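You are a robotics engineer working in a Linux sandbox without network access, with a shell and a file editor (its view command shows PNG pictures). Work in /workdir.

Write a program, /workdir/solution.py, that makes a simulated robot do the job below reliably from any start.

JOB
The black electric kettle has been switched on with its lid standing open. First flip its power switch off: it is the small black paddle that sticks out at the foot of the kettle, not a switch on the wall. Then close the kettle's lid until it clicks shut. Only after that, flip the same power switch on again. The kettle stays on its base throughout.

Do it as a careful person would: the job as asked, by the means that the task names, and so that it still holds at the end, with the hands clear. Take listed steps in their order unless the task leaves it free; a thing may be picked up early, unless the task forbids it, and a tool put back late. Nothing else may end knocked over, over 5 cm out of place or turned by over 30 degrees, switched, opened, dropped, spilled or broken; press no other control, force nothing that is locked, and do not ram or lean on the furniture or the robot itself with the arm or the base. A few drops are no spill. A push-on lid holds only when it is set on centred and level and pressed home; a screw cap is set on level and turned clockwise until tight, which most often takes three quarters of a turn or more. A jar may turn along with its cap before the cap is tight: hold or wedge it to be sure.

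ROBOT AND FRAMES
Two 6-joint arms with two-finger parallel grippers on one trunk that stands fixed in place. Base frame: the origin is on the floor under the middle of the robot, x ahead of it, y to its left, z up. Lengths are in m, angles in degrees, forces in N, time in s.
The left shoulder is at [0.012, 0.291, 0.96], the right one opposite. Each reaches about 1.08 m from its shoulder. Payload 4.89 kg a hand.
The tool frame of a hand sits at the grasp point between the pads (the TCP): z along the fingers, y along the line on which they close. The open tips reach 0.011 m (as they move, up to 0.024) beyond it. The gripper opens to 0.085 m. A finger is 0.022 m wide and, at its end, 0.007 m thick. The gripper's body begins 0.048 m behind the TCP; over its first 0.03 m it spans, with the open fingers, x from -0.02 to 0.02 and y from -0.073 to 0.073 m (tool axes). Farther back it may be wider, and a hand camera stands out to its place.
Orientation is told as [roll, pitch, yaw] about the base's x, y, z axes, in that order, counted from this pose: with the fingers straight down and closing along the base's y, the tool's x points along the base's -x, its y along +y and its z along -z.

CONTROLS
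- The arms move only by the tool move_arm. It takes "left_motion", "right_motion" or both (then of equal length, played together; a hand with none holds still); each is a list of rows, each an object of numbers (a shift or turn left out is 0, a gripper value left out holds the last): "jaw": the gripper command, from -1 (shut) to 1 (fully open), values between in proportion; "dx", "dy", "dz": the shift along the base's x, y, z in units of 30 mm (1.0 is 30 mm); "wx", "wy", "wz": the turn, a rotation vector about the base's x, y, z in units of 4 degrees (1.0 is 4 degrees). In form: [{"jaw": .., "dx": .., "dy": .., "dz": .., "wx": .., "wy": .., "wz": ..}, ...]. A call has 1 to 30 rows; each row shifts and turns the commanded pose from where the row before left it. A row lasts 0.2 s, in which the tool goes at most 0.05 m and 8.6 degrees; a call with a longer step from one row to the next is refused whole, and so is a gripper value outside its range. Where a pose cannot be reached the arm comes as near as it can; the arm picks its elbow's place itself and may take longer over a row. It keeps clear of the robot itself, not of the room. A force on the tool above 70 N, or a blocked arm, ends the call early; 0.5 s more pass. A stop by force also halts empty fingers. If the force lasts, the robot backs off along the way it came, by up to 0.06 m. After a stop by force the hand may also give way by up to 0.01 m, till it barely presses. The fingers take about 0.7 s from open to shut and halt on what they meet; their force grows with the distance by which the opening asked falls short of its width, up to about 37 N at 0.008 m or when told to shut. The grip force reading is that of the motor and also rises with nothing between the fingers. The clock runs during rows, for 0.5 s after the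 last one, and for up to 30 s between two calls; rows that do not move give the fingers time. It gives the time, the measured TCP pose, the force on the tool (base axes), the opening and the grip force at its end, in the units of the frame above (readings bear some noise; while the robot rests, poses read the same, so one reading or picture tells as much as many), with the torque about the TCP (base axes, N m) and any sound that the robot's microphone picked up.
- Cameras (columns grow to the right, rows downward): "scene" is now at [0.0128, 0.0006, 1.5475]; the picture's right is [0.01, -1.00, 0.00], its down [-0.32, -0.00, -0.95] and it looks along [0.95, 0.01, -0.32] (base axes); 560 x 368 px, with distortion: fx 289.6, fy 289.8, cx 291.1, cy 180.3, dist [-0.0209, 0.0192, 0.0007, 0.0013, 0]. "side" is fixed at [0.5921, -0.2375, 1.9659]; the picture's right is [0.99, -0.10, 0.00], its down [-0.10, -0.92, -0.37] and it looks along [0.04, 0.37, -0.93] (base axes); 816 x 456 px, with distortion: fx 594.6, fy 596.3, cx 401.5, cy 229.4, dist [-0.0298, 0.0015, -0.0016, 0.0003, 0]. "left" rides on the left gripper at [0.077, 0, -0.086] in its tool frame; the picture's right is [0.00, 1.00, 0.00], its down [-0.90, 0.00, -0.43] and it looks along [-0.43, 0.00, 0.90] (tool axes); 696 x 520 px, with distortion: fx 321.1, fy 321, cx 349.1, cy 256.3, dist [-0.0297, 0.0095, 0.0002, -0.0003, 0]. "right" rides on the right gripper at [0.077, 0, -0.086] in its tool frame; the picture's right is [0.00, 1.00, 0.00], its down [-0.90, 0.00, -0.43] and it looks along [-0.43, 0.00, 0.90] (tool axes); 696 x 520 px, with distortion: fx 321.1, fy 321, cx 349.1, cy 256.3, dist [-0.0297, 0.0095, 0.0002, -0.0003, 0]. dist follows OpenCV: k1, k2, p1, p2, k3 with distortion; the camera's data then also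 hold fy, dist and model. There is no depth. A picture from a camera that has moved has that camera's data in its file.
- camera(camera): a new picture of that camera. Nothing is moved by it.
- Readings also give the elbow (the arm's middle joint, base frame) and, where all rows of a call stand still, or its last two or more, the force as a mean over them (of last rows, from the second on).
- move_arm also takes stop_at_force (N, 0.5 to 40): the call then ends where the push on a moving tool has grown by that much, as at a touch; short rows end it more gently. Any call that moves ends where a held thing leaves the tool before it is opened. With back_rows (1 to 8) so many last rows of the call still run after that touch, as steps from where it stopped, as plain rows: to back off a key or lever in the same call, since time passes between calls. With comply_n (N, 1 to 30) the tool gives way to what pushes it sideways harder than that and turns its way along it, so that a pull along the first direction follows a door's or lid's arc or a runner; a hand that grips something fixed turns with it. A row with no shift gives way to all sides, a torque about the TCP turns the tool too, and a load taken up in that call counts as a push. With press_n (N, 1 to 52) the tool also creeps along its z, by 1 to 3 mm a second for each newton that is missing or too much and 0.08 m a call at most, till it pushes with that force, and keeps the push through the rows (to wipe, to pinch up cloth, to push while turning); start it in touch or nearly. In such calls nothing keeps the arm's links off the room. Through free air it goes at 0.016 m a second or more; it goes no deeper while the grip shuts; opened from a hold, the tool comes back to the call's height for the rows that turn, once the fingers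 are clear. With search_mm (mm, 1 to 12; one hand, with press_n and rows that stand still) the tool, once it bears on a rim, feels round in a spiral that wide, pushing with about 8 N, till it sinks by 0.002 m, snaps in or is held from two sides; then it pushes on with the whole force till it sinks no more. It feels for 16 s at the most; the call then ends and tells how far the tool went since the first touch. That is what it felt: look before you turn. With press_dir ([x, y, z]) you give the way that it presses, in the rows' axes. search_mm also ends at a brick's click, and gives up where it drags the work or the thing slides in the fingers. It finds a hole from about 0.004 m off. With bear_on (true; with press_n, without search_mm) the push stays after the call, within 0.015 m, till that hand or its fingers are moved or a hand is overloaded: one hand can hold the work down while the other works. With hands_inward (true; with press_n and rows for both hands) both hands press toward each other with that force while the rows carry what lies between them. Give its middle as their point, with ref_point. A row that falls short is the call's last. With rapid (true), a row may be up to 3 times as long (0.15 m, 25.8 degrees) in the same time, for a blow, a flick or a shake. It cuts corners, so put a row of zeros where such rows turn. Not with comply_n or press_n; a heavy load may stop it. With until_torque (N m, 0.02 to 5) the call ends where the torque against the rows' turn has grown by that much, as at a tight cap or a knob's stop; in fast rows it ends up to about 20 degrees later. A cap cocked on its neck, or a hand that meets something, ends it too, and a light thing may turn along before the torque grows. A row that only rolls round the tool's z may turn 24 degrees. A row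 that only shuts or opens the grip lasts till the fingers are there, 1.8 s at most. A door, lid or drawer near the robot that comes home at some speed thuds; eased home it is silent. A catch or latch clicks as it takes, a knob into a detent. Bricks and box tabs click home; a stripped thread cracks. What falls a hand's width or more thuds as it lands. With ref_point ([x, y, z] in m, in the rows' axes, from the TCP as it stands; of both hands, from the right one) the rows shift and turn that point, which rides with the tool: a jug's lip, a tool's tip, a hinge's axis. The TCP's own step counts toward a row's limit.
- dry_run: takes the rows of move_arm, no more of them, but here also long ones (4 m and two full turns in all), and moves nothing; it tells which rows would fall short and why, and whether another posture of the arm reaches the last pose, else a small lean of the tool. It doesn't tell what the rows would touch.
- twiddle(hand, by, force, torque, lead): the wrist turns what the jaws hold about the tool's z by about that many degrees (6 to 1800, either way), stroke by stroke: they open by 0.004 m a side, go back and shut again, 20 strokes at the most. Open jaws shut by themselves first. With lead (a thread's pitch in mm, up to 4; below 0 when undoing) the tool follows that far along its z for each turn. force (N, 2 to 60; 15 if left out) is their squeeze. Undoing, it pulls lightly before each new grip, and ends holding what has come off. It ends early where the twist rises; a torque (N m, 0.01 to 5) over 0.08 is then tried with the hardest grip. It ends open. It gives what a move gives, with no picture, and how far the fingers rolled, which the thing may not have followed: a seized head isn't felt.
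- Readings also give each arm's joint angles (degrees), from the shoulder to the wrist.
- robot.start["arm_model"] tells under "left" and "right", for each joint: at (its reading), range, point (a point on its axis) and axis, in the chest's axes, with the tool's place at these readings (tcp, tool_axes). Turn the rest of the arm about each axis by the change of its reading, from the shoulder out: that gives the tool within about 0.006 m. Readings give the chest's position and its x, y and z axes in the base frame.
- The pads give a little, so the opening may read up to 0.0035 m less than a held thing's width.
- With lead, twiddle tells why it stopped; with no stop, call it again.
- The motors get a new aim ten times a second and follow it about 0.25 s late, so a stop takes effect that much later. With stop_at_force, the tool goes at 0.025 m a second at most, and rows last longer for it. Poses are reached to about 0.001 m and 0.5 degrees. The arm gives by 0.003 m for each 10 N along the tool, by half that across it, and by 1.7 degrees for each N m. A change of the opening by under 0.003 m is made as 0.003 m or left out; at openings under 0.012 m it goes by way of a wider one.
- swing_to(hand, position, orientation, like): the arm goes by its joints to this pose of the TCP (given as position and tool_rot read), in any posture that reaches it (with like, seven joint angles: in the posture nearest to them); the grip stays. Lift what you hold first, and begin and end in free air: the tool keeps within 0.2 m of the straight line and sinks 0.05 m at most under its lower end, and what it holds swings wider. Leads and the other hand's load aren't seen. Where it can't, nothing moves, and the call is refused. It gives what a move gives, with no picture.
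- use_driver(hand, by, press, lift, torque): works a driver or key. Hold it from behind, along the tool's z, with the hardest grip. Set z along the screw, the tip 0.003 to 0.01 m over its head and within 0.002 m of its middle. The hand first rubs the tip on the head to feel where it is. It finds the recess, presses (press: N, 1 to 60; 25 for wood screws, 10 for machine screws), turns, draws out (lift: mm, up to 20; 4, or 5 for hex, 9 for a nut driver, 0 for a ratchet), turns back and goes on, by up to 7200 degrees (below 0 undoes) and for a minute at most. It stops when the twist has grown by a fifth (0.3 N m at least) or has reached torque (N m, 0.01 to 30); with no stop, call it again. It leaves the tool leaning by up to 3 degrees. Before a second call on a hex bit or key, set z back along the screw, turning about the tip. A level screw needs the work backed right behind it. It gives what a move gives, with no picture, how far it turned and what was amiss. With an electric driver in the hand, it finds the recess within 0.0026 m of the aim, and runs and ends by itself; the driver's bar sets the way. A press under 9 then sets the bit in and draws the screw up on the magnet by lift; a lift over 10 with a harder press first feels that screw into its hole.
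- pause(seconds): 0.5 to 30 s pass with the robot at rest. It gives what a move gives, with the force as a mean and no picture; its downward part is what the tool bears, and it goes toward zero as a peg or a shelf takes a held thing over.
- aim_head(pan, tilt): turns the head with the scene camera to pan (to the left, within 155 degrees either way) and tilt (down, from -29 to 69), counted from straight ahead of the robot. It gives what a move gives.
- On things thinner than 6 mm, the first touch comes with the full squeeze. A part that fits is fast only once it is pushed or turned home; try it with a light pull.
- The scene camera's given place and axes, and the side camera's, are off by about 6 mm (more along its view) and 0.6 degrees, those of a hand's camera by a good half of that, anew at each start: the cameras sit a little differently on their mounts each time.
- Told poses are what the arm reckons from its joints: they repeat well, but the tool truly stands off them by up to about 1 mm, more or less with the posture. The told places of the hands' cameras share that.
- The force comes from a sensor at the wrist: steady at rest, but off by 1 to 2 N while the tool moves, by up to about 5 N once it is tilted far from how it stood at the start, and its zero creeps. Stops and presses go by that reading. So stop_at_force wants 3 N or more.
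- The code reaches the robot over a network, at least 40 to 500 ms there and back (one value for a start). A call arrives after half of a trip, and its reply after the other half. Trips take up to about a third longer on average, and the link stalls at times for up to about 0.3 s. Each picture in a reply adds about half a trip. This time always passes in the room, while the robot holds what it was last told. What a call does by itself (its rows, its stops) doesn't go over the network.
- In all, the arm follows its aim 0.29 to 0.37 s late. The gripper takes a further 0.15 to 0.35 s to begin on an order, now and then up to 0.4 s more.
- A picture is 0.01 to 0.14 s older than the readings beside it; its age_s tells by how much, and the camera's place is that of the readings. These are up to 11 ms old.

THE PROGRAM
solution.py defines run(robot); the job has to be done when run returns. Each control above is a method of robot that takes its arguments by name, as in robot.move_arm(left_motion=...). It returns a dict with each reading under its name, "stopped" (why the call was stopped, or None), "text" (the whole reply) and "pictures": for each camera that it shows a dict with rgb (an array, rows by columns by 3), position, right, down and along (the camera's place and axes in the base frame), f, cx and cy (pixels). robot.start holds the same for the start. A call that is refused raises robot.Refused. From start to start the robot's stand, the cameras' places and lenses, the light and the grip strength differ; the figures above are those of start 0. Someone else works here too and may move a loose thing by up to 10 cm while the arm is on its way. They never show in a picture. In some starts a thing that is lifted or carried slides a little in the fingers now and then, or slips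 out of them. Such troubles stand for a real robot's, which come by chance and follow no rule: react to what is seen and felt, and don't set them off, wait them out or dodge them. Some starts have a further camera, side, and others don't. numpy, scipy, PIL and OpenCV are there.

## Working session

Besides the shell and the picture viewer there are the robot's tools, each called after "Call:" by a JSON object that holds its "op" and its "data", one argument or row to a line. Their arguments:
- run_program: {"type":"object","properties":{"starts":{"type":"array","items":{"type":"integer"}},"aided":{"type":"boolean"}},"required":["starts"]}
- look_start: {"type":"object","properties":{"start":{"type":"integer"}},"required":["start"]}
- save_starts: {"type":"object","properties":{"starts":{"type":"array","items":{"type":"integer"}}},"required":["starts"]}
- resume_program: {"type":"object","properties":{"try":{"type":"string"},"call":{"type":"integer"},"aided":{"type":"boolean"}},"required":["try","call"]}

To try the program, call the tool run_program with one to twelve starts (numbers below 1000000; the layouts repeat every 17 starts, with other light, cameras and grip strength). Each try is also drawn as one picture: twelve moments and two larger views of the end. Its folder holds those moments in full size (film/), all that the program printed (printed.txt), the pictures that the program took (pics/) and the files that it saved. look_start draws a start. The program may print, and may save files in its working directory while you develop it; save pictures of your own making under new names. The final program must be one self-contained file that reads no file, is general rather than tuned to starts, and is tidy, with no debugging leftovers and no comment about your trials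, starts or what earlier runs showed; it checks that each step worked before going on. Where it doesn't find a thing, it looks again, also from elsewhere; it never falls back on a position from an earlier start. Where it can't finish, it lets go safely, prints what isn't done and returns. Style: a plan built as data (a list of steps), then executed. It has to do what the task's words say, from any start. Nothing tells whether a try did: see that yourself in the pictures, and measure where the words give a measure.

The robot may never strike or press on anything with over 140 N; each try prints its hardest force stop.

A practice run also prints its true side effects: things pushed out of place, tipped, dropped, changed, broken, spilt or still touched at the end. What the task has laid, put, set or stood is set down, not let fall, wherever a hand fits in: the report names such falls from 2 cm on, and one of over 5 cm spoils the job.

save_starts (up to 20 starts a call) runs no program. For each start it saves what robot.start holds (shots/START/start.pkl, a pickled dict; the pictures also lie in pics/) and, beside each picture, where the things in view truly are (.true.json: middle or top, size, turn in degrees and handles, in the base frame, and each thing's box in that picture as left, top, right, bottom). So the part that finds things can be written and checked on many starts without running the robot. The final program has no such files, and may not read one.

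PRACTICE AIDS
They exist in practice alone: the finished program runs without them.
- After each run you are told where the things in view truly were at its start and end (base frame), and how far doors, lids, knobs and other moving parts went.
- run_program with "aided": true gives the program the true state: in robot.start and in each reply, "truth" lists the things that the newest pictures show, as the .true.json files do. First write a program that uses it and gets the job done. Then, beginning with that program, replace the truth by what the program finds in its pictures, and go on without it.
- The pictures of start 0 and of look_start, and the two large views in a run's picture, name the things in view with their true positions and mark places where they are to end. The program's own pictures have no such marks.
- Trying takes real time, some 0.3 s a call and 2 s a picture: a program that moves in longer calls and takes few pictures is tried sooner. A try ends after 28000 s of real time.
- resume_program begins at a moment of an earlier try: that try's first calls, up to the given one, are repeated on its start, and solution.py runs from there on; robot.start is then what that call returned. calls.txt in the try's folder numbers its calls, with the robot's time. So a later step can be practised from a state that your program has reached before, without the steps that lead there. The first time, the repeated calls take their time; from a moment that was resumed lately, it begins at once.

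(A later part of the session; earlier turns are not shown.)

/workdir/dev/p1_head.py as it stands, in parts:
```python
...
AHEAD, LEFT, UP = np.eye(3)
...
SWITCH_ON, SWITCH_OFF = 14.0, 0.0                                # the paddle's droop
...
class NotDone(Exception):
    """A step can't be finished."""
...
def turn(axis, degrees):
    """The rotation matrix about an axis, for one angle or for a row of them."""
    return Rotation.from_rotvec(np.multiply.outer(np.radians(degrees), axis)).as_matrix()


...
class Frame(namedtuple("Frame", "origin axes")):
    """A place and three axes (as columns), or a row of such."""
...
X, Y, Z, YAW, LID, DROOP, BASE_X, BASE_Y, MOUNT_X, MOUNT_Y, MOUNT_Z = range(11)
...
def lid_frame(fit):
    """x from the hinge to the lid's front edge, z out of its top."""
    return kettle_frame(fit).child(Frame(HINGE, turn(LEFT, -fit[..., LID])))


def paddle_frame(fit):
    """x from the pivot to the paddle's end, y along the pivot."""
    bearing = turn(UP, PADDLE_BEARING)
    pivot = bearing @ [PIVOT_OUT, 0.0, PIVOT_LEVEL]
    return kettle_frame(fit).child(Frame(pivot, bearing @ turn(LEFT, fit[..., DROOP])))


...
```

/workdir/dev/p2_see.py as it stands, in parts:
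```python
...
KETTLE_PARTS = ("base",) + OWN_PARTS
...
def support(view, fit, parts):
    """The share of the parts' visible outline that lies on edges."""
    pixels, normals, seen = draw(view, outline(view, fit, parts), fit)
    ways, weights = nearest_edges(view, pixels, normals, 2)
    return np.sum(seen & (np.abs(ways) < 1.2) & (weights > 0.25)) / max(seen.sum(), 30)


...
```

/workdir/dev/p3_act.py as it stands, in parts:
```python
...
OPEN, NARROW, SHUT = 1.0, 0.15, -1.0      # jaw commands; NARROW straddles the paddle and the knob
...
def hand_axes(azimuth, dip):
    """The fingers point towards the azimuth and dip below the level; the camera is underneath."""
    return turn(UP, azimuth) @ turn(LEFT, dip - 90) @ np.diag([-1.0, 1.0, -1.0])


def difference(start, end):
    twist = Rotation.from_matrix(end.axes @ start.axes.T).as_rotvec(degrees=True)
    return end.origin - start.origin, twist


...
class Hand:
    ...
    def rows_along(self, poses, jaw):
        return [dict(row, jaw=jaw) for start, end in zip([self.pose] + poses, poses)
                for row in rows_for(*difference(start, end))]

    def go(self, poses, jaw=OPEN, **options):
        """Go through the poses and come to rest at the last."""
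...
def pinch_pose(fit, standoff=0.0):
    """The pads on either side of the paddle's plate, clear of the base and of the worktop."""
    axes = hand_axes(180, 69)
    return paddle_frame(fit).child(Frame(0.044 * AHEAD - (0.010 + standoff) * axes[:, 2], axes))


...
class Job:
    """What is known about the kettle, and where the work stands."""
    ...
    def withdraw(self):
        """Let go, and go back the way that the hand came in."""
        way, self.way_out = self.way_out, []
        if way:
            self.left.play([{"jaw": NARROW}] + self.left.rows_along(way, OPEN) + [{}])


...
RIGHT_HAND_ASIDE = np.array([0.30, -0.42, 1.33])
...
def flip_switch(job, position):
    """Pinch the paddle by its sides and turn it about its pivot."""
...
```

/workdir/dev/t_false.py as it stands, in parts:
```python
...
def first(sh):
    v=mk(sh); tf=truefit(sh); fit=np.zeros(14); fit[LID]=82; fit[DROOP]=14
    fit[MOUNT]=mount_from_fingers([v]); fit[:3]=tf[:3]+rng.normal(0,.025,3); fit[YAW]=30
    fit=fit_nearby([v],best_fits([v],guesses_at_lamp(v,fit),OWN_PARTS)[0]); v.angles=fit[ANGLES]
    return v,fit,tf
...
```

```bash
cd /workdir; cat dev/p3_act.py
```

```text
# ------------------------------------------------------------------------------------------- hands

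OPEN, NARROW, SHUT = 1.0, 0.15, -1.0      # jaw commands; NARROW straddles the paddle and the knob
ROW_SHIFT, ROW_TURN, MOST_ROWS = 0.048, 8.4, 30
SHOULDER, REACH = np.array([0.012, 0.291, 0.96]), 1.08


def hand_axes(azimuth, dip):
    """The fingers point towards the azimuth and dip below the level; the camera is underneath."""
    return turn(UP, azimuth) @ turn(LEFT, dip - 90) @ np.diag([-1.0, 1.0, -1.0])


def difference(start, end):
    twist = Rotation.from_matrix(end.axes @ start.axes.T).as_rotvec(degrees=True)
    return end.origin - start.origin, twist


def rows_for(shift, twist, row_shift=ROW_SHIFT):
    count = int(max(np.linalg.norm(shift) / row_shift, np.linalg.norm(twist) / ROW_TURN)) + 1
    amounts = np.r_[shift / 0.03, twist / 4] / count
    return [dict(zip(("dx", "dy", "dz", "wx", "wy", "wz"), amounts.tolist()))] * count


class Hand:
    def __init__(self, robot, side):
        self.robot, self.side = robot, side
        self.reply = robot.start
        self.clicks = 0

    def reading(self, name):
        return np.array(self.reply[f"{self.side}_{name}"])

    @property
    def pose(self):
        turned = Rotation.from_euler("xyz", self.reading("tool_rot"), degrees=True).as_matrix()
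        return Frame(self.reading("position"), turned @ hand_axes(0, 90))

    def play(self, rows, **options):
        """Run the rows; gives the reason if they were stopped."""
        for first in range(0, len(rows), MOST_ROWS):
            motion = {f"{self.side}_motion": rows[first:first + MOST_ROWS]}
            self.reply = self.robot.move_arm(**motion, **options)
            self.clicks += any(text.startswith("heard") and "click" in text
                               for text in self.reply["text"].splitlines())
            if self.reply["stopped"]:
                break
        return self.reply["stopped"]

    def rows_along(self, poses, jaw):
        return [dict(row, jaw=jaw) for start, end in zip([self.pose] + poses, poses)
                for row in rows_for(*difference(start, end))]

    def go(self, poses, jaw=OPEN, **options):
        """Go through the poses and come to rest at the last."""
        stopped = self.play(self.rows_along(poses, jaw) + [{}], **options)
        if stopped:
            raise NotDone(f"the {self.side} hand was stopped: {stopped}")
        shift, twist = difference(self.pose, poses[-1])
        if np.linalg.norm(shift) > 0.006 or np.linalg.norm(twist) > 3:
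            raise NotDone(f"the {self.side} hand didn't get there")

    def rise(self, height, row_shift=ROW_SHIFT, **options):
        """Move the commanded pose straight up, or down for a height below zero."""
        return self.play(rows_for(height * UP, np.zeros(3), row_shift) + [{}, {}], **options)


# ------------------------------------------------------------------------------------------- poses

def viewpoint(target, azimuth):
    """The pose in which the hand's camera has a whole kettle around the target in its picture."""
    axes = hand_axes(azimuth, 45)
    return Frame(target - axes @ (0.36 * CAMERA_LOOK + CAMERA_PLACE), axes)


def pinch_pose(fit, standoff=0.0):
    """The pads on either side of the paddle's plate, clear of the base and of the worktop."""
    axes = hand_axes(180, 69)
    return paddle_frame(fit).child(Frame(0.044 * AHEAD - (0.010 + standoff) * axes[:, 2], axes))


def lid_pose(fit, angle):
    """The fingertips on either side of the knob of a lid that stands at about this angle."""
    axes = hand_axes(0, np.interp(angle, [10, 100], [50, 28]))
    tips = HINGE + turn(LEFT, -angle) @ (0.078 * AHEAD)
    return kettle_frame(fit).child(Frame(tips - 0.02 * axes[:, 2], axes))


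# ----------------------------------------------------------------------------------------- the job

LEAST_SUPPORT, LEAST_PADDLE_SUPPORT = 0.63, 0.55


class Job:
    """What is known about the kettle, and where the work stands."""

    def __init__(self, robot):
        self.robot = robot
        self.left, self.right = Hand(robot, "left"), Hand(robot, "right")
        self.fit, self.views = None, []   # no views: the kettle has to be looked for
        self.way_out = []                 # the poses by which the left hand gets clear
        self.latched = False
        self.heated = 0.0                 # for so many seconds the water has been heated

    def picture(self):
        return View(self.robot.camera(camera="left")["pictures"]["left"], self.left.pose)

    def accept(self, views, fit):
        """Take the fit if the last view bears it out."""
        view = views[-1]
        if (support(view, fit, KETTLE_PARTS) < LEAST_SUPPORT
                or support(view, fit, ["paddle"]) < LEAST_PADDLE_SUPPORT):
            return False
        view.angles = fit[ANGLES]
        self.fit, self.views = fit, views[-2:]
        return True

    def measure(self):
        views = self.views + [self.picture()]
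        if not self.accept(views, fit_nearby(views, self.fit)):
            raise NotDone("the picture doesn't show the kettle where it was")

    def switch_position(self):
        """How the switch stood in the last picture, by both its paddle and its lamp."""
        drooping = self.fit[DROOP] > (SWITCH_ON + SWITCH_OFF) / 2
        if drooping != (len(lamps_near(self.views[-1], self.fit, 0.008)) > 0):
            raise NotDone("the paddle and its lamp don't agree")
        return SWITCH_ON if drooping else SWITCH_OFF

    def way_round(self, bearing):
        """Viewpoints that lead round the kettle, till the hand points along this bearing of it."""
        azimuth = heading(self.left.pose.axes[:, 2])
        sweep = (self.fit[YAW] + bearing - azimuth + 180) % 360 - 180
        azimuths = np.linspace(azimuth, azimuth + sweep, int(abs(sweep) / 45) + 2)[1:]
        return [viewpoint(self.fit[PLACE] + 0.165 * UP, azimuth) for azimuth in azimuths]

    def withdraw(self):
        """Let go, and go back the way that the hand came in."""
        way, self.way_out = self.way_out, []
        if way:
            self.left.play([{"jaw": NARROW}] + self.left.rows_along(way, OPEN) + [{}])


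# ------------------------------------------------------------------------------------------- steps

SURVEY = [((0.45, 0.22, 1.25), -15), ((0.44, 0.08, 1.23), -30), ((0.42, 0.34, 1.25), 20)]
WORKTOP_LEVELS = (0.6, 1.05)
RIGHT_HAND_ASIDE = np.array([0.30, -0.42, 1.33])
PRESS_STEP, MOST_PRESS, LID_DOWN = 0.002, 48.0, 6.0

# With its lid shut, a kettle trips its own switch as it boils. If it has been heated for longer
# than is safe, it rests before it is switched on, for so many seconds for each second too much.
SAFE_HEATING, BOILED, REST_PER_SECOND = 15.0, 24.0, 75.0


def surveys(job):
    """Sets of pictures of the room: those of the start, then with more from other places."""
    views = {name: View(picture) for name, picture in job.robot.start["pictures"].items()}
    yield list(views.values())
    for place, azimuth in SURVEY:
        job.left.go([Frame(np.array(place), hand_axes(azimuth, 55))])
        job.robot.aim_head(pan=azimuth, tilt=30)
        views[place] = job.picture()
        views["scene"] = View(job.robot.camera(camera="scene")["pictures"]["scene"])
        yield list(views.values())


def leads(job):
    """Rough fits: where the kettle was last seen, or else where the cameras agree on its lamp."""
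    if job.fit is not None:
        yield job.fit.copy()
        return
    for views in surveys(job):
        places = [place for place in lamp_places(views) if np.linalg.norm(place - SHOULDER) < REACH
                  and WORKTOP_LEVELS[0] < place[2] < WORKTOP_LEVELS[1]]
        if places:
            fit = 0 * FIT_SPREAD
            fit[ANGLES] = LID_OPEN, SWITCH_ON
            fit[PLACE] = places[0] - paddle_frame(fit).point(LAMP)
            yield fit


def find_kettle(job):
    pictures = []
    for lead in leads(job):
        lamp = paddle_frame(lead).point(LAMP)
        for aside in (0, -25):
            job.left.go([viewpoint(lamp + 0.16 * UP, heading(lamp - SHOULDER) + aside)])
            view = job.picture()
            pictures.append(view)
            lead[MOUNT] = mount_from_fingers(pictures)
            searches = [guesses_at_lamp(view, lead)] + [guesses_around(lead)] * (job.fit is not None)
            for guesses in searches:
                for guess in best_fits([view], guesses, OWN_PARTS)[:3]:
                    if job.accept([view], fit_nearby([view], guess)):
                        return


def check_found(job):
    if not job.views:
        raise NotDone("no picture shows the kettle")


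def flip_switch(job, position):
    """Pinch the paddle by its sides and turn it about its pivot."""
    left, way = job.left, job.way_round(PADDLE_BEARING - 180)
    job.way_out = way[-1:]
    left.go(way + [pinch_pose(job.fit, standoff=0.06)])
    job.measure()
    swing = position - job.switch_position()
    if swing:
        job.way_out.insert(0, left.pose)
        left.go([pinch_pose(job.fit)], NARROW, stop_at_force=5)
        left.play([{"jaw": SHUT}])
        if abs(left.reading("width") - PLATE_WIDTH) > 0.005:
            raise NotDone("the fingers missed the paddle")
        swung = grid(job.fit, {DROOP: [swing / 2, swing]})
        left.go([pinch_pose(fit) for fit in swung], SHUT, stop_at_force=15)
    job.withdraw()


def switch_off(job):
    flip_switch(job, SWITCH_OFF)


def switch_on(job):
    rest = (min(job.heated, BOILED) - SAFE_HEATING) * REST_PER_SECOND
    while rest > 0.5:
        job.robot.pause(seconds=min(rest, 30.0))
        rest -= 30.0
    flip_switch(job, SWITCH_ON)


def check_switch(job, position):
    job.measure()
    if job.switch_position() != position:
        raise NotDone("the switch is still the other way")


def make_room(job):
    job.right.go([Frame(RIGHT_HAND_ASIDE, hand_axes(0, 90))])


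def press_lid(hand, clicks):
    """Feel for the lid, press it down step by step till it has clicked, and lift off again."""
    unloaded, pressed = hand.reading("force")[2], 0.0
    try:
        if not hand.rise(-0.04, PRESS_STEP, stop_at_force=4):
            raise NotDone("the fingers found no lid to press")
        while hand.clicks == clicks:
            if hand.reading("force")[2] - unloaded > MOST_PRESS or pressed > 0.04:
                raise NotDone("the lid doesn't click shut")
            hand.rise(-PRESS_STEP)
            pressed += PRESS_STEP
    finally:
        hand.rise(pressed + 0.025)


def close_lid(job):
    """Tip the lid over along its arc, then press it home."""
    left = job.left
    left.go(job.way_round(0))
    job.measure()
    if job.latched and job.fit[LID] < LID_DOWN:
        return
    job.latched, clicks = False, left.clicks
    sweep = [lid_pose(job.fit, angle) for angle in np.linspace(max(job.fit[LID], 45) + 28, 25, 18)]
    behind = sweep[0].shifted(-0.06 * kettle_frame(job.fit).axes[:, 0])
    job.way_out = [left.pose]
    left.go([behind], NARROW)
    job.way_out.insert(0, behind)
    left.go(sweep, NARROW, stop_at_force=6)
    press_lid(left, clicks)
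    job.latched = True
    job.withdraw()


def check_lid(job):
    job.measure()
    if job.fit[LID] > LID_DOWN:
        raise NotDone("the lid still stands open")


# ---------------------------------------------------------------------------------------- the plan

Step = namedtuple("Step", "name action check")
FIND = Step("find the kettle", find_kettle, check_found)
PLAN = [
    FIND,
    Step("switch the kettle off", switch_off, partial(check_switch, position=SWITCH_OFF)),
    Step("take the right hand aside", make_room, lambda job: None),
    Step("close the lid", close_lid, check_lid),
    Step("switch the kettle on again", switch_on, partial(check_switch, position=SWITCH_ON)),
]
ATTEMPTS = 3


def carry_out(job, step):
    """Do a step and check it; after trouble get clear, look for the kettle anew and try again."""
    for _ in range(ATTEMPTS):
        try:
            for part in [step] if job.views or step is FIND else [FIND, step]:
                part.action(job)
                part.check(job)
            return True
        except (NotDone, job.robot.Refused) as trouble:
            print(f"Trying to {step.name}: {trouble}.")
            job.withdraw()
            job.views = []
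    return False


def run(robot):
    job = Job(robot)
    for number, step in enumerate(PLAN):
        if not carry_out(job, step):
            print("Not done: " + "; ".join(step.name for step in PLAN[number:]) + ".")
            return
    print("Done: the kettle was switched off, its lid clicked shut, and it is switched on again.")
```

```bash
cd /workdir; cat dev/t_lib.py; ls runs; cat runs/013_start12/calls.txt | head -30; cat dev/exlib.py | head -80
```

```text
import sys,pickle,glob,time,json,os
exec(open('p1_head.py').read()+open('p2_see.py').read())
from mont import mont
np.set_printoptions(precision=1,suppress=True,linewidth=200)
def truefit(sh):
    t=sh['truth']; fit=np.zeros(14); fit[:3]=np.array(t['kettle switch']['pivot'])-paddle_frame(fit).origin
    fit[LID]=t['kettle lid']['now'] if 'kettle lid' in t else (0 if sh['tag'].startswith('on') else 82); fit[DROOP]=t['kettle switch']['now']; return fit
def overlay(view,fit,crop=(150,70,550,430),parts=KETTLE_PARTS+('fingers',)):
    im=(255*(view.rgb[:,:,::-1]/255)**.6).astype(np.uint8); im=cv2.resize(im,None,fx=2,fy=2,interpolation=cv2.INTER_CUBIC)
    px,_,seen=draw(view,outline(view,fit,parts),fit)
    for p in px[seen]: cv2.circle(im,tuple(map(int,np.round((p*2+.5)*8))),8,(0,0,255),-1,cv2.LINE_AA,3)
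    return im[crop[1]*2:crop[3]*2,crop[0]*2:crop[2]*2]
MOUNTS=grid(np.zeros(14),{MOUNT_X:steps(.009,.00075),MOUNT_Y:steps(.009,.00075),MOUNT_Z:steps(.012,.0015)})
def errs(fit,tf):
    pl=[.044,0,0]
    return np.r_[(paddle_frame(fit).point(pl)-paddle_frame(tf).point(pl))@turn(UP,120)*1e3,(lid_frame(fit).origin-lid_frame(tf).origin)*1e3,fit[3:6]-tf[3:6]]
002_start1
004_start0
005_start0
006_start0
007_start0
008_start1
008_start2
009_start1
010_start1
011_start1
011_start2
011_start3
012_start10
012_start11
012_start4
012_start5
012_start6
012_start7
012_start8
012_start9
013_start12
013_start13
013_start14
013_start15
013_start16
013_start17
013_start18
013_start19
1 2.2 s move_arm
2 2.4 s camera
3 4.1 s move_arm
4 4.3 s camera
5 5.7 s move_arm
6 5.9 s camera
7 7.8 s move_arm
8 8.0 s camera
9 10.0 s move_arm
10 10.2 s camera
def tr(r):
    return {t['name']:t for t in r['truth']} if isinstance(r['truth'],list) else {t['name']:t for t in r['truth']['things']}
def step(L,d=(0,0,0),w=(0,0,0),jaw=None,n=3,k=1,**kw):
    row=dict(zip(['dx','dy','dz','wx','wy','wz'],map(float,np.r_[np.array(d)/.03,np.array(w)/4]/k)))
    if jaw is not None: row['jaw']=jaw
    r=L.last=L.r.move_arm(left_motion=[row]*k+[{}]*n,**kw); t=tr(r) if 'truth' in r else {}
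    extra=[x for x in r['text'].split('\n') if not x.startswith(('left','right','chest','head','clock'))]
    print(r['left_position'],r['left_tool_rot'],'F',r['left_force'],'T',r['left_torque'],r['left_width'],r['left_finger_force'],'sw',t.get('kettle switch',{}).get('now'),t.get('kettle switch',{}).get('pivot'),'lid',t.get('kettle lid',{}).get('now'),t.get('kettle lid',{}).get('pivot'),extra,[k for k in r if 'sound' in k])
    return r
```

```bash
cd /workdir; python - <<'EOF'
s=open('dev/p3_act.py').read()
s=s.replace('''def flip_switch(job, position):
    """Pinch the paddle by its sides and turn it about its pivot."""
''','''def flip_switch(job, position):
    """Pinch the paddle by its sides and turn it about its pivot, unless it already stands so."""
''')
s=s.replace('''        left.go([pinch_pose(fit) for fit in swung], SHUT, stop_at_force=15)
    job.withdraw()


def switch_off(job):
    flip_switch(job, SWITCH_OFF)


def switch_on(job):
    rest = (min(job.heated, BOILED) - SAFE_HEATING) * REST_PER_SECOND
    while rest > 0.5:
        job.robot.pause(seconds=min(rest, 30.0))
        rest -= 30.0
    flip_switch(job, SWITCH_ON)
''','''        left.go([pinch_pose(fit) for fit in swung], SHUT, stop_at_force=15)


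def switch_off(job):
    flip_switch(job, SWITCH_OFF)
    job.heated = min(job.left.reply["clock"] - job.robot.start["clock"], BOILED)
    job.withdraw()


def switch_on(job):
    while job.heated > SAFE_HEATING:
        job.robot.pause(seconds=REST)
        job.heated -= REST * COOLING
    flip_switch(job, SWITCH_ON)
    job.heated = BOILED
    job.withdraw()
''')
s=s.replace('''# With its lid shut, a kettle trips its own switch as it boils. If it has been heated for longer
# than is safe, it rests before it is switched on, for so many seconds for each second too much.
SAFE_HEATING, BOILED, REST_PER_SECOND = 15.0, 24.0, 75.0
''','''# With its lid shut, a kettle trips its own switch as it boils, so water that is close to the boil
# has to rest first. Heat is counted in seconds of heating; COOLING is what a second's rest takes off.
SAFE_HEATING, BOILED, COOLING, REST = 15.0, 24.0, 1 / 75, 30.0
''')
s=s.replace('''    job.right.go([Frame(RIGHT_HAND_ASIDE, hand_axes(0, 90))])
''','''    job.right.play(job.right.rows_along([RIGHT_HAND_ASIDE], OPEN) + [{}])


def check_room(job):
    if not job.right.is_at(RIGHT_HAND_ASIDE):
        raise NotDone("the right hand is still in the way")
''')
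s=s.replace('''RIGHT_HAND_ASIDE = np.array([0.30, -0.42, 1.33])''','''RIGHT_HAND_ASIDE = Frame(np.array([0.30, -0.42, 1.33]), hand_axes(0, 90))''')
s=s.replace('make_room, lambda job: None)','make_room, check_room)')
s=s.replace('''        shift, twist = difference(self.pose, poses[-1])
        if np.linalg.norm(shift) > 0.006 or np.linalg.norm(twist) > 3:
            raise NotDone(f"the {self.side} hand didn't get there")
''','''        if not self.is_at(poses[-1]):
            raise NotDone(f"the {self.side} hand didn't get there")
''')
s=s.replace('''    def play(self, rows, **options):''','''    def is_at(self, pose):
        shift, twist = difference(self.pose, pose)
        return np.linalg.norm(shift) < 0.006 and np.linalg.norm(twist) < 3

    def play(self, rows, **options):''')
open('dev/p3_act.py','w').write(s)
EOF
cat > dev/dbg.py <<'EOF'


# ---- temporary debug wrapper
import pickle, time
np.set_printoptions(precision=1, suppress=True, linewidth=200)
LOG = []; SHOTS = []
_run = run
def _tr(r):
    if 'truth' not in r: return {}
    t = r['truth']; t = t if isinstance(t, list) else t['things']
    return {x['name']: x for x in t}
class Spy:
    def __init__(s, r): s.r = r; s.start = r.start; s.Refused = r.Refused; s.last = r.start; s.truth = _tr(r.start)
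    def __getattr__(s, n):
        f = getattr(s.r, n)
        def g(**k):
            r = s.last = f(**k); s.truth.update(_tr(r))
            o = {a: b for a, b in k.items() if 'motion' not in a}
            rows = len(k.get('left_motion', k.get('right_motion', [])))
            heard = [x for x in r['text'].splitlines() if x.startswith('heard')]
            LOG.append(f"{r.get('clock')} {n} rows {rows} {o} {r.get('left_position')} F {r.get('left_force')} w {r.get('left_width')} {r['stopped']} {heard}")
            if n == 'camera': SHOTS.append(dict(pic=r['pictures'][k['camera']], cam=k['camera'], pos=r.get('left_position'), rot=r.get('left_tool_rot'), truth=dict(s.truth), clock=r.get('clock')))
            return r
        return g
_accept = Job.accept
def accept(self, views, fit):
    v = views[-1]; s1, s2 = support(v, fit, KETTLE_PARTS), support(v, fit, ['paddle']); s3 = support(v, fit, ['lid'])
    t = self.robot.truth; msg = f"   FIT sup {s1:.2f} pad {s2:.2f} lid {s3:.2f} yaw {fit[YAW]:.1f} lid {fit[LID]:.1f} droop {fit[DROOP]:.1f}"
    if 'kettle switch' in t:
        msg += f" pivot err {(paddle_frame(fit).origin - t['kettle switch']['pivot']) @ turn(UP, 120) * 1e3} true sw {t['kettle switch']['now']}"
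    if 'kettle lid' in t:
        msg += f" hinge err {(lid_frame(fit).origin - t['kettle lid']['pivot']) * 1e3} true lid {t['kettle lid']['now']}"
    LOG.append(msg)
    return _accept(self, views, fit)
Job.accept = accept
def run(robot):
    spy = Spy(robot)
    try:
        _run(spy)
        EXTRA(spy)
    finally:
        open('log.txt', 'w').write('\n'.join(LOG) + '\n'); pickle.dump(SHOTS, open('shots.pkl', 'wb'))
def EXTRA(spy): pass
EOF
cat dev/p1_head.py dev/p2_see.py dev/p3_act.py dev/dbg.py > solution.py; python -c "import solution"; awk 'length>104' solution.py | head
```

```text
    def __init__(s, r): s.r = r; s.start = r.start; s.Refused = r.Refused; s.last = r.start; s.truth = _tr(r.start)
            LOG.append(f"{r.get('clock')} {n} rows {rows} {o} {r.get('left_position')} F {r.get('left_force')} w {r.get('left_width')} {r['stopped']} {heard}")
            if n == 'camera': SHOTS.append(dict(pic=r['pictures'][k['camera']], cam=k['camera'], pos=r.get('left_position'), rot=r.get('left_tool_rot'), truth=dict(s.truth), clock=r.get('clock')))
    v = views[-1]; s1, s2 = support(v, fit, KETTLE_PARTS), support(v, fit, ['paddle']); s3 = support(v, fit, ['lid'])
    t = self.robot.truth; msg = f"   FIT sup {s1:.2f} pad {s2:.2f} lid {s3:.2f} yaw {fit[YAW]:.1f} lid {fit[LID]:.1f} droop {fit[DROOP]:.1f}"
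        msg += f" pivot err {(paddle_frame(fit).origin - t['kettle switch']['pivot']) @ turn(UP, 120) * 1e3} true sw {t['kettle switch']['now']}"
        msg += f" hinge err {(lid_frame(fit).origin - t['kettle lid']['pivot']) * 1e3} true lid {t['kettle lid']['now']}"
```

Call:
{"op": "run_program", "data": {
  "starts": [0],
  "aided": true
}}

```text
start 0: the program ran to its end; ended at 58 s after 31 calls; force stops 0; side effects: none; picture: runs/014_start0/film.png
truly, at the start (base frame, m): kettle switch middle [0.854, 0.024, 0.94], turned to 14.0 degrees (shut 0.0, open 14.0); kettle lid middle [0.853, -0.074, 1.183], turned to 81.9 degrees (shut 0.0, open 82.0)
truly, at the end (base frame, m): kettle switch middle [0.855, 0.023, 0.939], turned to 14.0 degrees (shut 0.0, open 14.0); kettle lid middle [0.904, -0.074, 1.125], turned to -0.0 degrees (shut 0.0, open 82.0); electric kettle middle [0.876, -0.073, 1.024], turned 179.0 degrees; espresso machine plug middle [1.12, 0.146, 1.166], turned -90.0 degrees; kettle plug middle [1.12, 0.072, 1.166], turned -90.0 degrees; kettle socket switch middle [1.129, 0.072, 1.204], turned to 14.0 degrees (shut 0.0, open 14.0); wooden canister lid middle [0.9, 0.418, 1.034], turned -90.0 degrees; kettle base middle [0.905, -0.078, 0.921], turned 90.0 degrees; kettle cord middle [1.07, 0.051, 0.974]; orange canister middle [0.9, 0.418, 0.971], turned -76.0 degrees; brew head clamp lever middle [0.855, -0.263, 1.182], turned to 0.0 degrees (shut 0.0, open 80.0); espresso machine cord middle [1.098, -0.017, 0.949]; glass cupboard lower left flap middle [0.828, 0.19, 1.599], turned to 0.0 degrees (shut 0.0, open 88.0); espresso machine power button middle [0.776, -0.311, 1.162], slid to -0.0 (shut 0.0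, open 0.003); wooden canister lid middle [0.9, 0.517, 1.034], turned -90.0 degrees
truly, parts that move: kettle switch turns from 0 (shut) to 14 (open) degrees: 14 at the start, 0 to 14 on the way, 14 at the end; kettle lid turns from 0 (shut) to 82 (open) degrees: 81.9 at the start, -0 to 81.9 on the way, -0 at the end; brew head clamp lever turns from 0 (shut) to 80 (open) degrees: 0 at the start, 0 to 0 on the way, 0 at the end; glass cupboard lower left flap turns from 0 (shut) to 88 (open) degrees: 0 at the start, 0 to 0 on the way, 0 at the end; espresso machine power button slides from 0 (shut) to 3 (open) mm: -0 at the start, -0 to -0 on the way, -0 at the end; kettle socket switch turns from 0 (shut) to 14 (open) degrees: 14 at the start, 14 to 14 on the way, 14 at the end; espresso machine socket switch turns from 0 (shut) to 14 (open) degrees: 14 at the start, 14 to 14 on the way, 14 at the end; pan top drawer slides from 0 (shut) to 445 (open) mm: 0 at the start, 0 to 0 on the way, 0 at the end
Done: the kettle was switched off, its lid clicked shut, and it is switched on again.
```

```bash
cd /workdir; cat runs/014_start0/log.txt; ls runs/014_start0 runs/014_start0/film
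```

```text
2.3 move_arm rows 8 {} [0.6377, 0.0894, 1.2229] F [-0.7, -0.4, -0.2] w 0.0851 None []
None camera rows 0 {'camera': 'left'} None F None w None None []
   FIT sup 0.88 pad 0.95 lid 0.94 yaw -0.7 lid 81.2 droop 14.8 pivot err [-1.7  0.3 -1.7] true sw 14.0 hinge err [ 0.5 -1.8 -1.7] true lid 81.9
5.7 move_arm rows 12 {} [0.8328, 0.0621, 0.9925] F [-1.0, 0.2, -0.1] w 0.0851 None []
None camera rows 0 {'camera': 'left'} None F None w None None []
   FIT sup 0.85 pad 0.80 lid 0.00 yaw -0.9 lid 81.2 droop 14.3 pivot err [-1.9  0.7 -0.9] true sw 14.0 hinge err [ 0.1 -2.1 -0.9] true lid 81.9
9.2 move_arm rows 3 {'stop_at_force': 5} [0.8495, 0.0317, 0.9461] F [-0.9, -0.3, -0.5] w 0.0492 None []
10.6 move_arm rows 1 {} [0.8496, 0.0311, 0.9462] F [-2.0, -0.5, -0.1] w 0.026 None []
11.9 move_arm rows 3 {'stop_at_force': 15} [0.8506, 0.0308, 0.957] F [-0.3, 0.2, 0.7] w 0.0256 None ['heard: click']
15.0 move_arm rows 9 {} [0.7998, 0.1203, 1.1878] F [-1.3, -0.7, -0.3] w 0.0851 None []
None camera rows 0 {'camera': 'left'} None F None w None None []
   FIT sup 0.72 pad 0.84 lid 0.64 yaw -0.9 lid 81.6 droop -2.7 pivot err [-0.2  0.1 -0.5] true sw 0.0 hinge err [-1.3 -1.3 -0.5] true lid 81.8
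17.3 move_arm rows 7 {} [0.8003, 0.1198, 1.1871] F [-1.7, -0.4, -0.6] w 0.0851 None []
19.7 move_arm rows 9 {} [0.6852, -0.0721, 1.1887] F [-0.4, -0.5, -0.4] w 0.0851 None []
None camera rows 0 {'camera': 'left'} None F None w None None []
   FIT sup 0.86 pad 0.82 lid 0.90 yaw -0.9 lid 80.6 droop -0.3 pivot err [ 1.   0.1 -0.3] true sw 0.0 hinge err [-1.9 -0.3 -0.3] true lid 81.8
21.2 move_arm rows 3 {} [0.7424, -0.0723, 1.2076] F [-0.6, -0.7, -0.4] w 0.0492 None []
29.0 move_arm rows 20 {'stop_at_force': 6} [0.9002, -0.0736, 1.1723] F [-0.4, -0.6, -0.4] w 0.0492 None []
31.7 move_arm rows 23 {'stop_at_force': 4} [0.901, -0.0738, 1.1578] F [-0.4, -0.2, 0.9] w 0.0492 stopped in row 11 (left hand): the force on the tool changed by as much as was asked; the commanded pose now lies on the row's line, as far along as the tool got []
33.0 move_arm rows 3 {} [0.901, -0.0737, 1.1574] F [0.6, -0.4, 3.1] w 0.0496 None []
34.2 move_arm rows 3 {} [0.901, -0.0736, 1.1572] F [1.2, -0.6, 4.7] w 0.0496 None []
35.5 move_arm rows 3 {} [0.9008, -0.0734, 1.1569] F [1.9, -0.4, 8.5] w 0.0496 None []
36.7 move_arm rows 3 {} [0.9009, -0.0736, 1.1567] F [2.9, 0.6, 9.8] w 0.0496 None []
37.9 move_arm rows 3 {} [0.9005, -0.0735, 1.1563] F [2.3, -0.6, 12.3] w 0.0496 None []
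39.2 move_arm rows 3 {} [0.9006, -0.0734, 1.1542] F [3.9, -0.1, 13.5] w 0.0496 None ['heard: click']
41.3 move_arm rows 3 {} [0.9002, -0.0734, 1.1821] F [-0.3, -0.4, -0.7] w 0.0492 None []
43.7 move_arm rows 8 {} [0.6863, -0.0734, 1.1896] F [0.1, -0.2, -0.4] w 0.0851 None []
None camera rows 0 {'camera': 'left'} None F None w None None []
   FIT sup 0.86 pad 0.82 lid 0.72 yaw -1.0 lid 1.4 droop 0.8 pivot err [ 1.3  0.2 -0.7] true sw 0.0 hinge err [-1.2 -0.  -0.7] true lid -0.0
48.3 move_arm rows 14 {} [0.8374, 0.0529, 1.0119] F [-0.6, 0.0, -0.4] w 0.0851 None []
None camera rows 0 {'camera': 'left'} None F None w None None []
   FIT sup 0.79 pad 0.75 lid 0.00 yaw -1.1 lid 1.4 droop -0.7 pivot err [ 1.1  0.6 -0.8] true sw 0.0 hinge err [-1.6 -0.3 -0.8] true lid -0.0
51.7 move_arm rows 3 {'stop_at_force': 5} [0.8491, 0.0325, 0.9587] F [-0.5, -0.4, -0.1] w 0.0492 None []
53.1 move_arm rows 1 {} [0.849, 0.0325, 0.9587] F [-1.4, -0.1, 0.5] w 0.026 None []
54.6 move_arm rows 3 {'stop_at_force': 15} [0.8492, 0.0336, 0.9466] F [1.0, -0.3, -0.1] w 0.026 None ['heard: click']
58.3 move_arm rows 9 {} [0.7987, 0.1208, 1.1882] F [-1.0, -1.0, -0.4] w 0.0851 None []
None camera rows 0 {'camera': 'left'} None F None w None None []
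   FIT sup 0.81 pad 0.95 lid 0.75 yaw -1.2 lid -0.2 droop 13.5 pivot err [ 1.4  0.6 -0.4] true sw 14.0 hinge err [-2.8 -0.  -0.4] true lid -0.0
runs/014_start0:
calls.txt
film
film.png
log.txt
pics
printed.txt
shots.pkl
solution.py

runs/014_start0/film:
00_0s.png
01_6s.png
02_12s.png
03_12s.png
04_17s.png
05_29s.png
06_34s.png
07_41s.png
08_48s.png
09_48s.png
10_55s.png
11_58s.png
```

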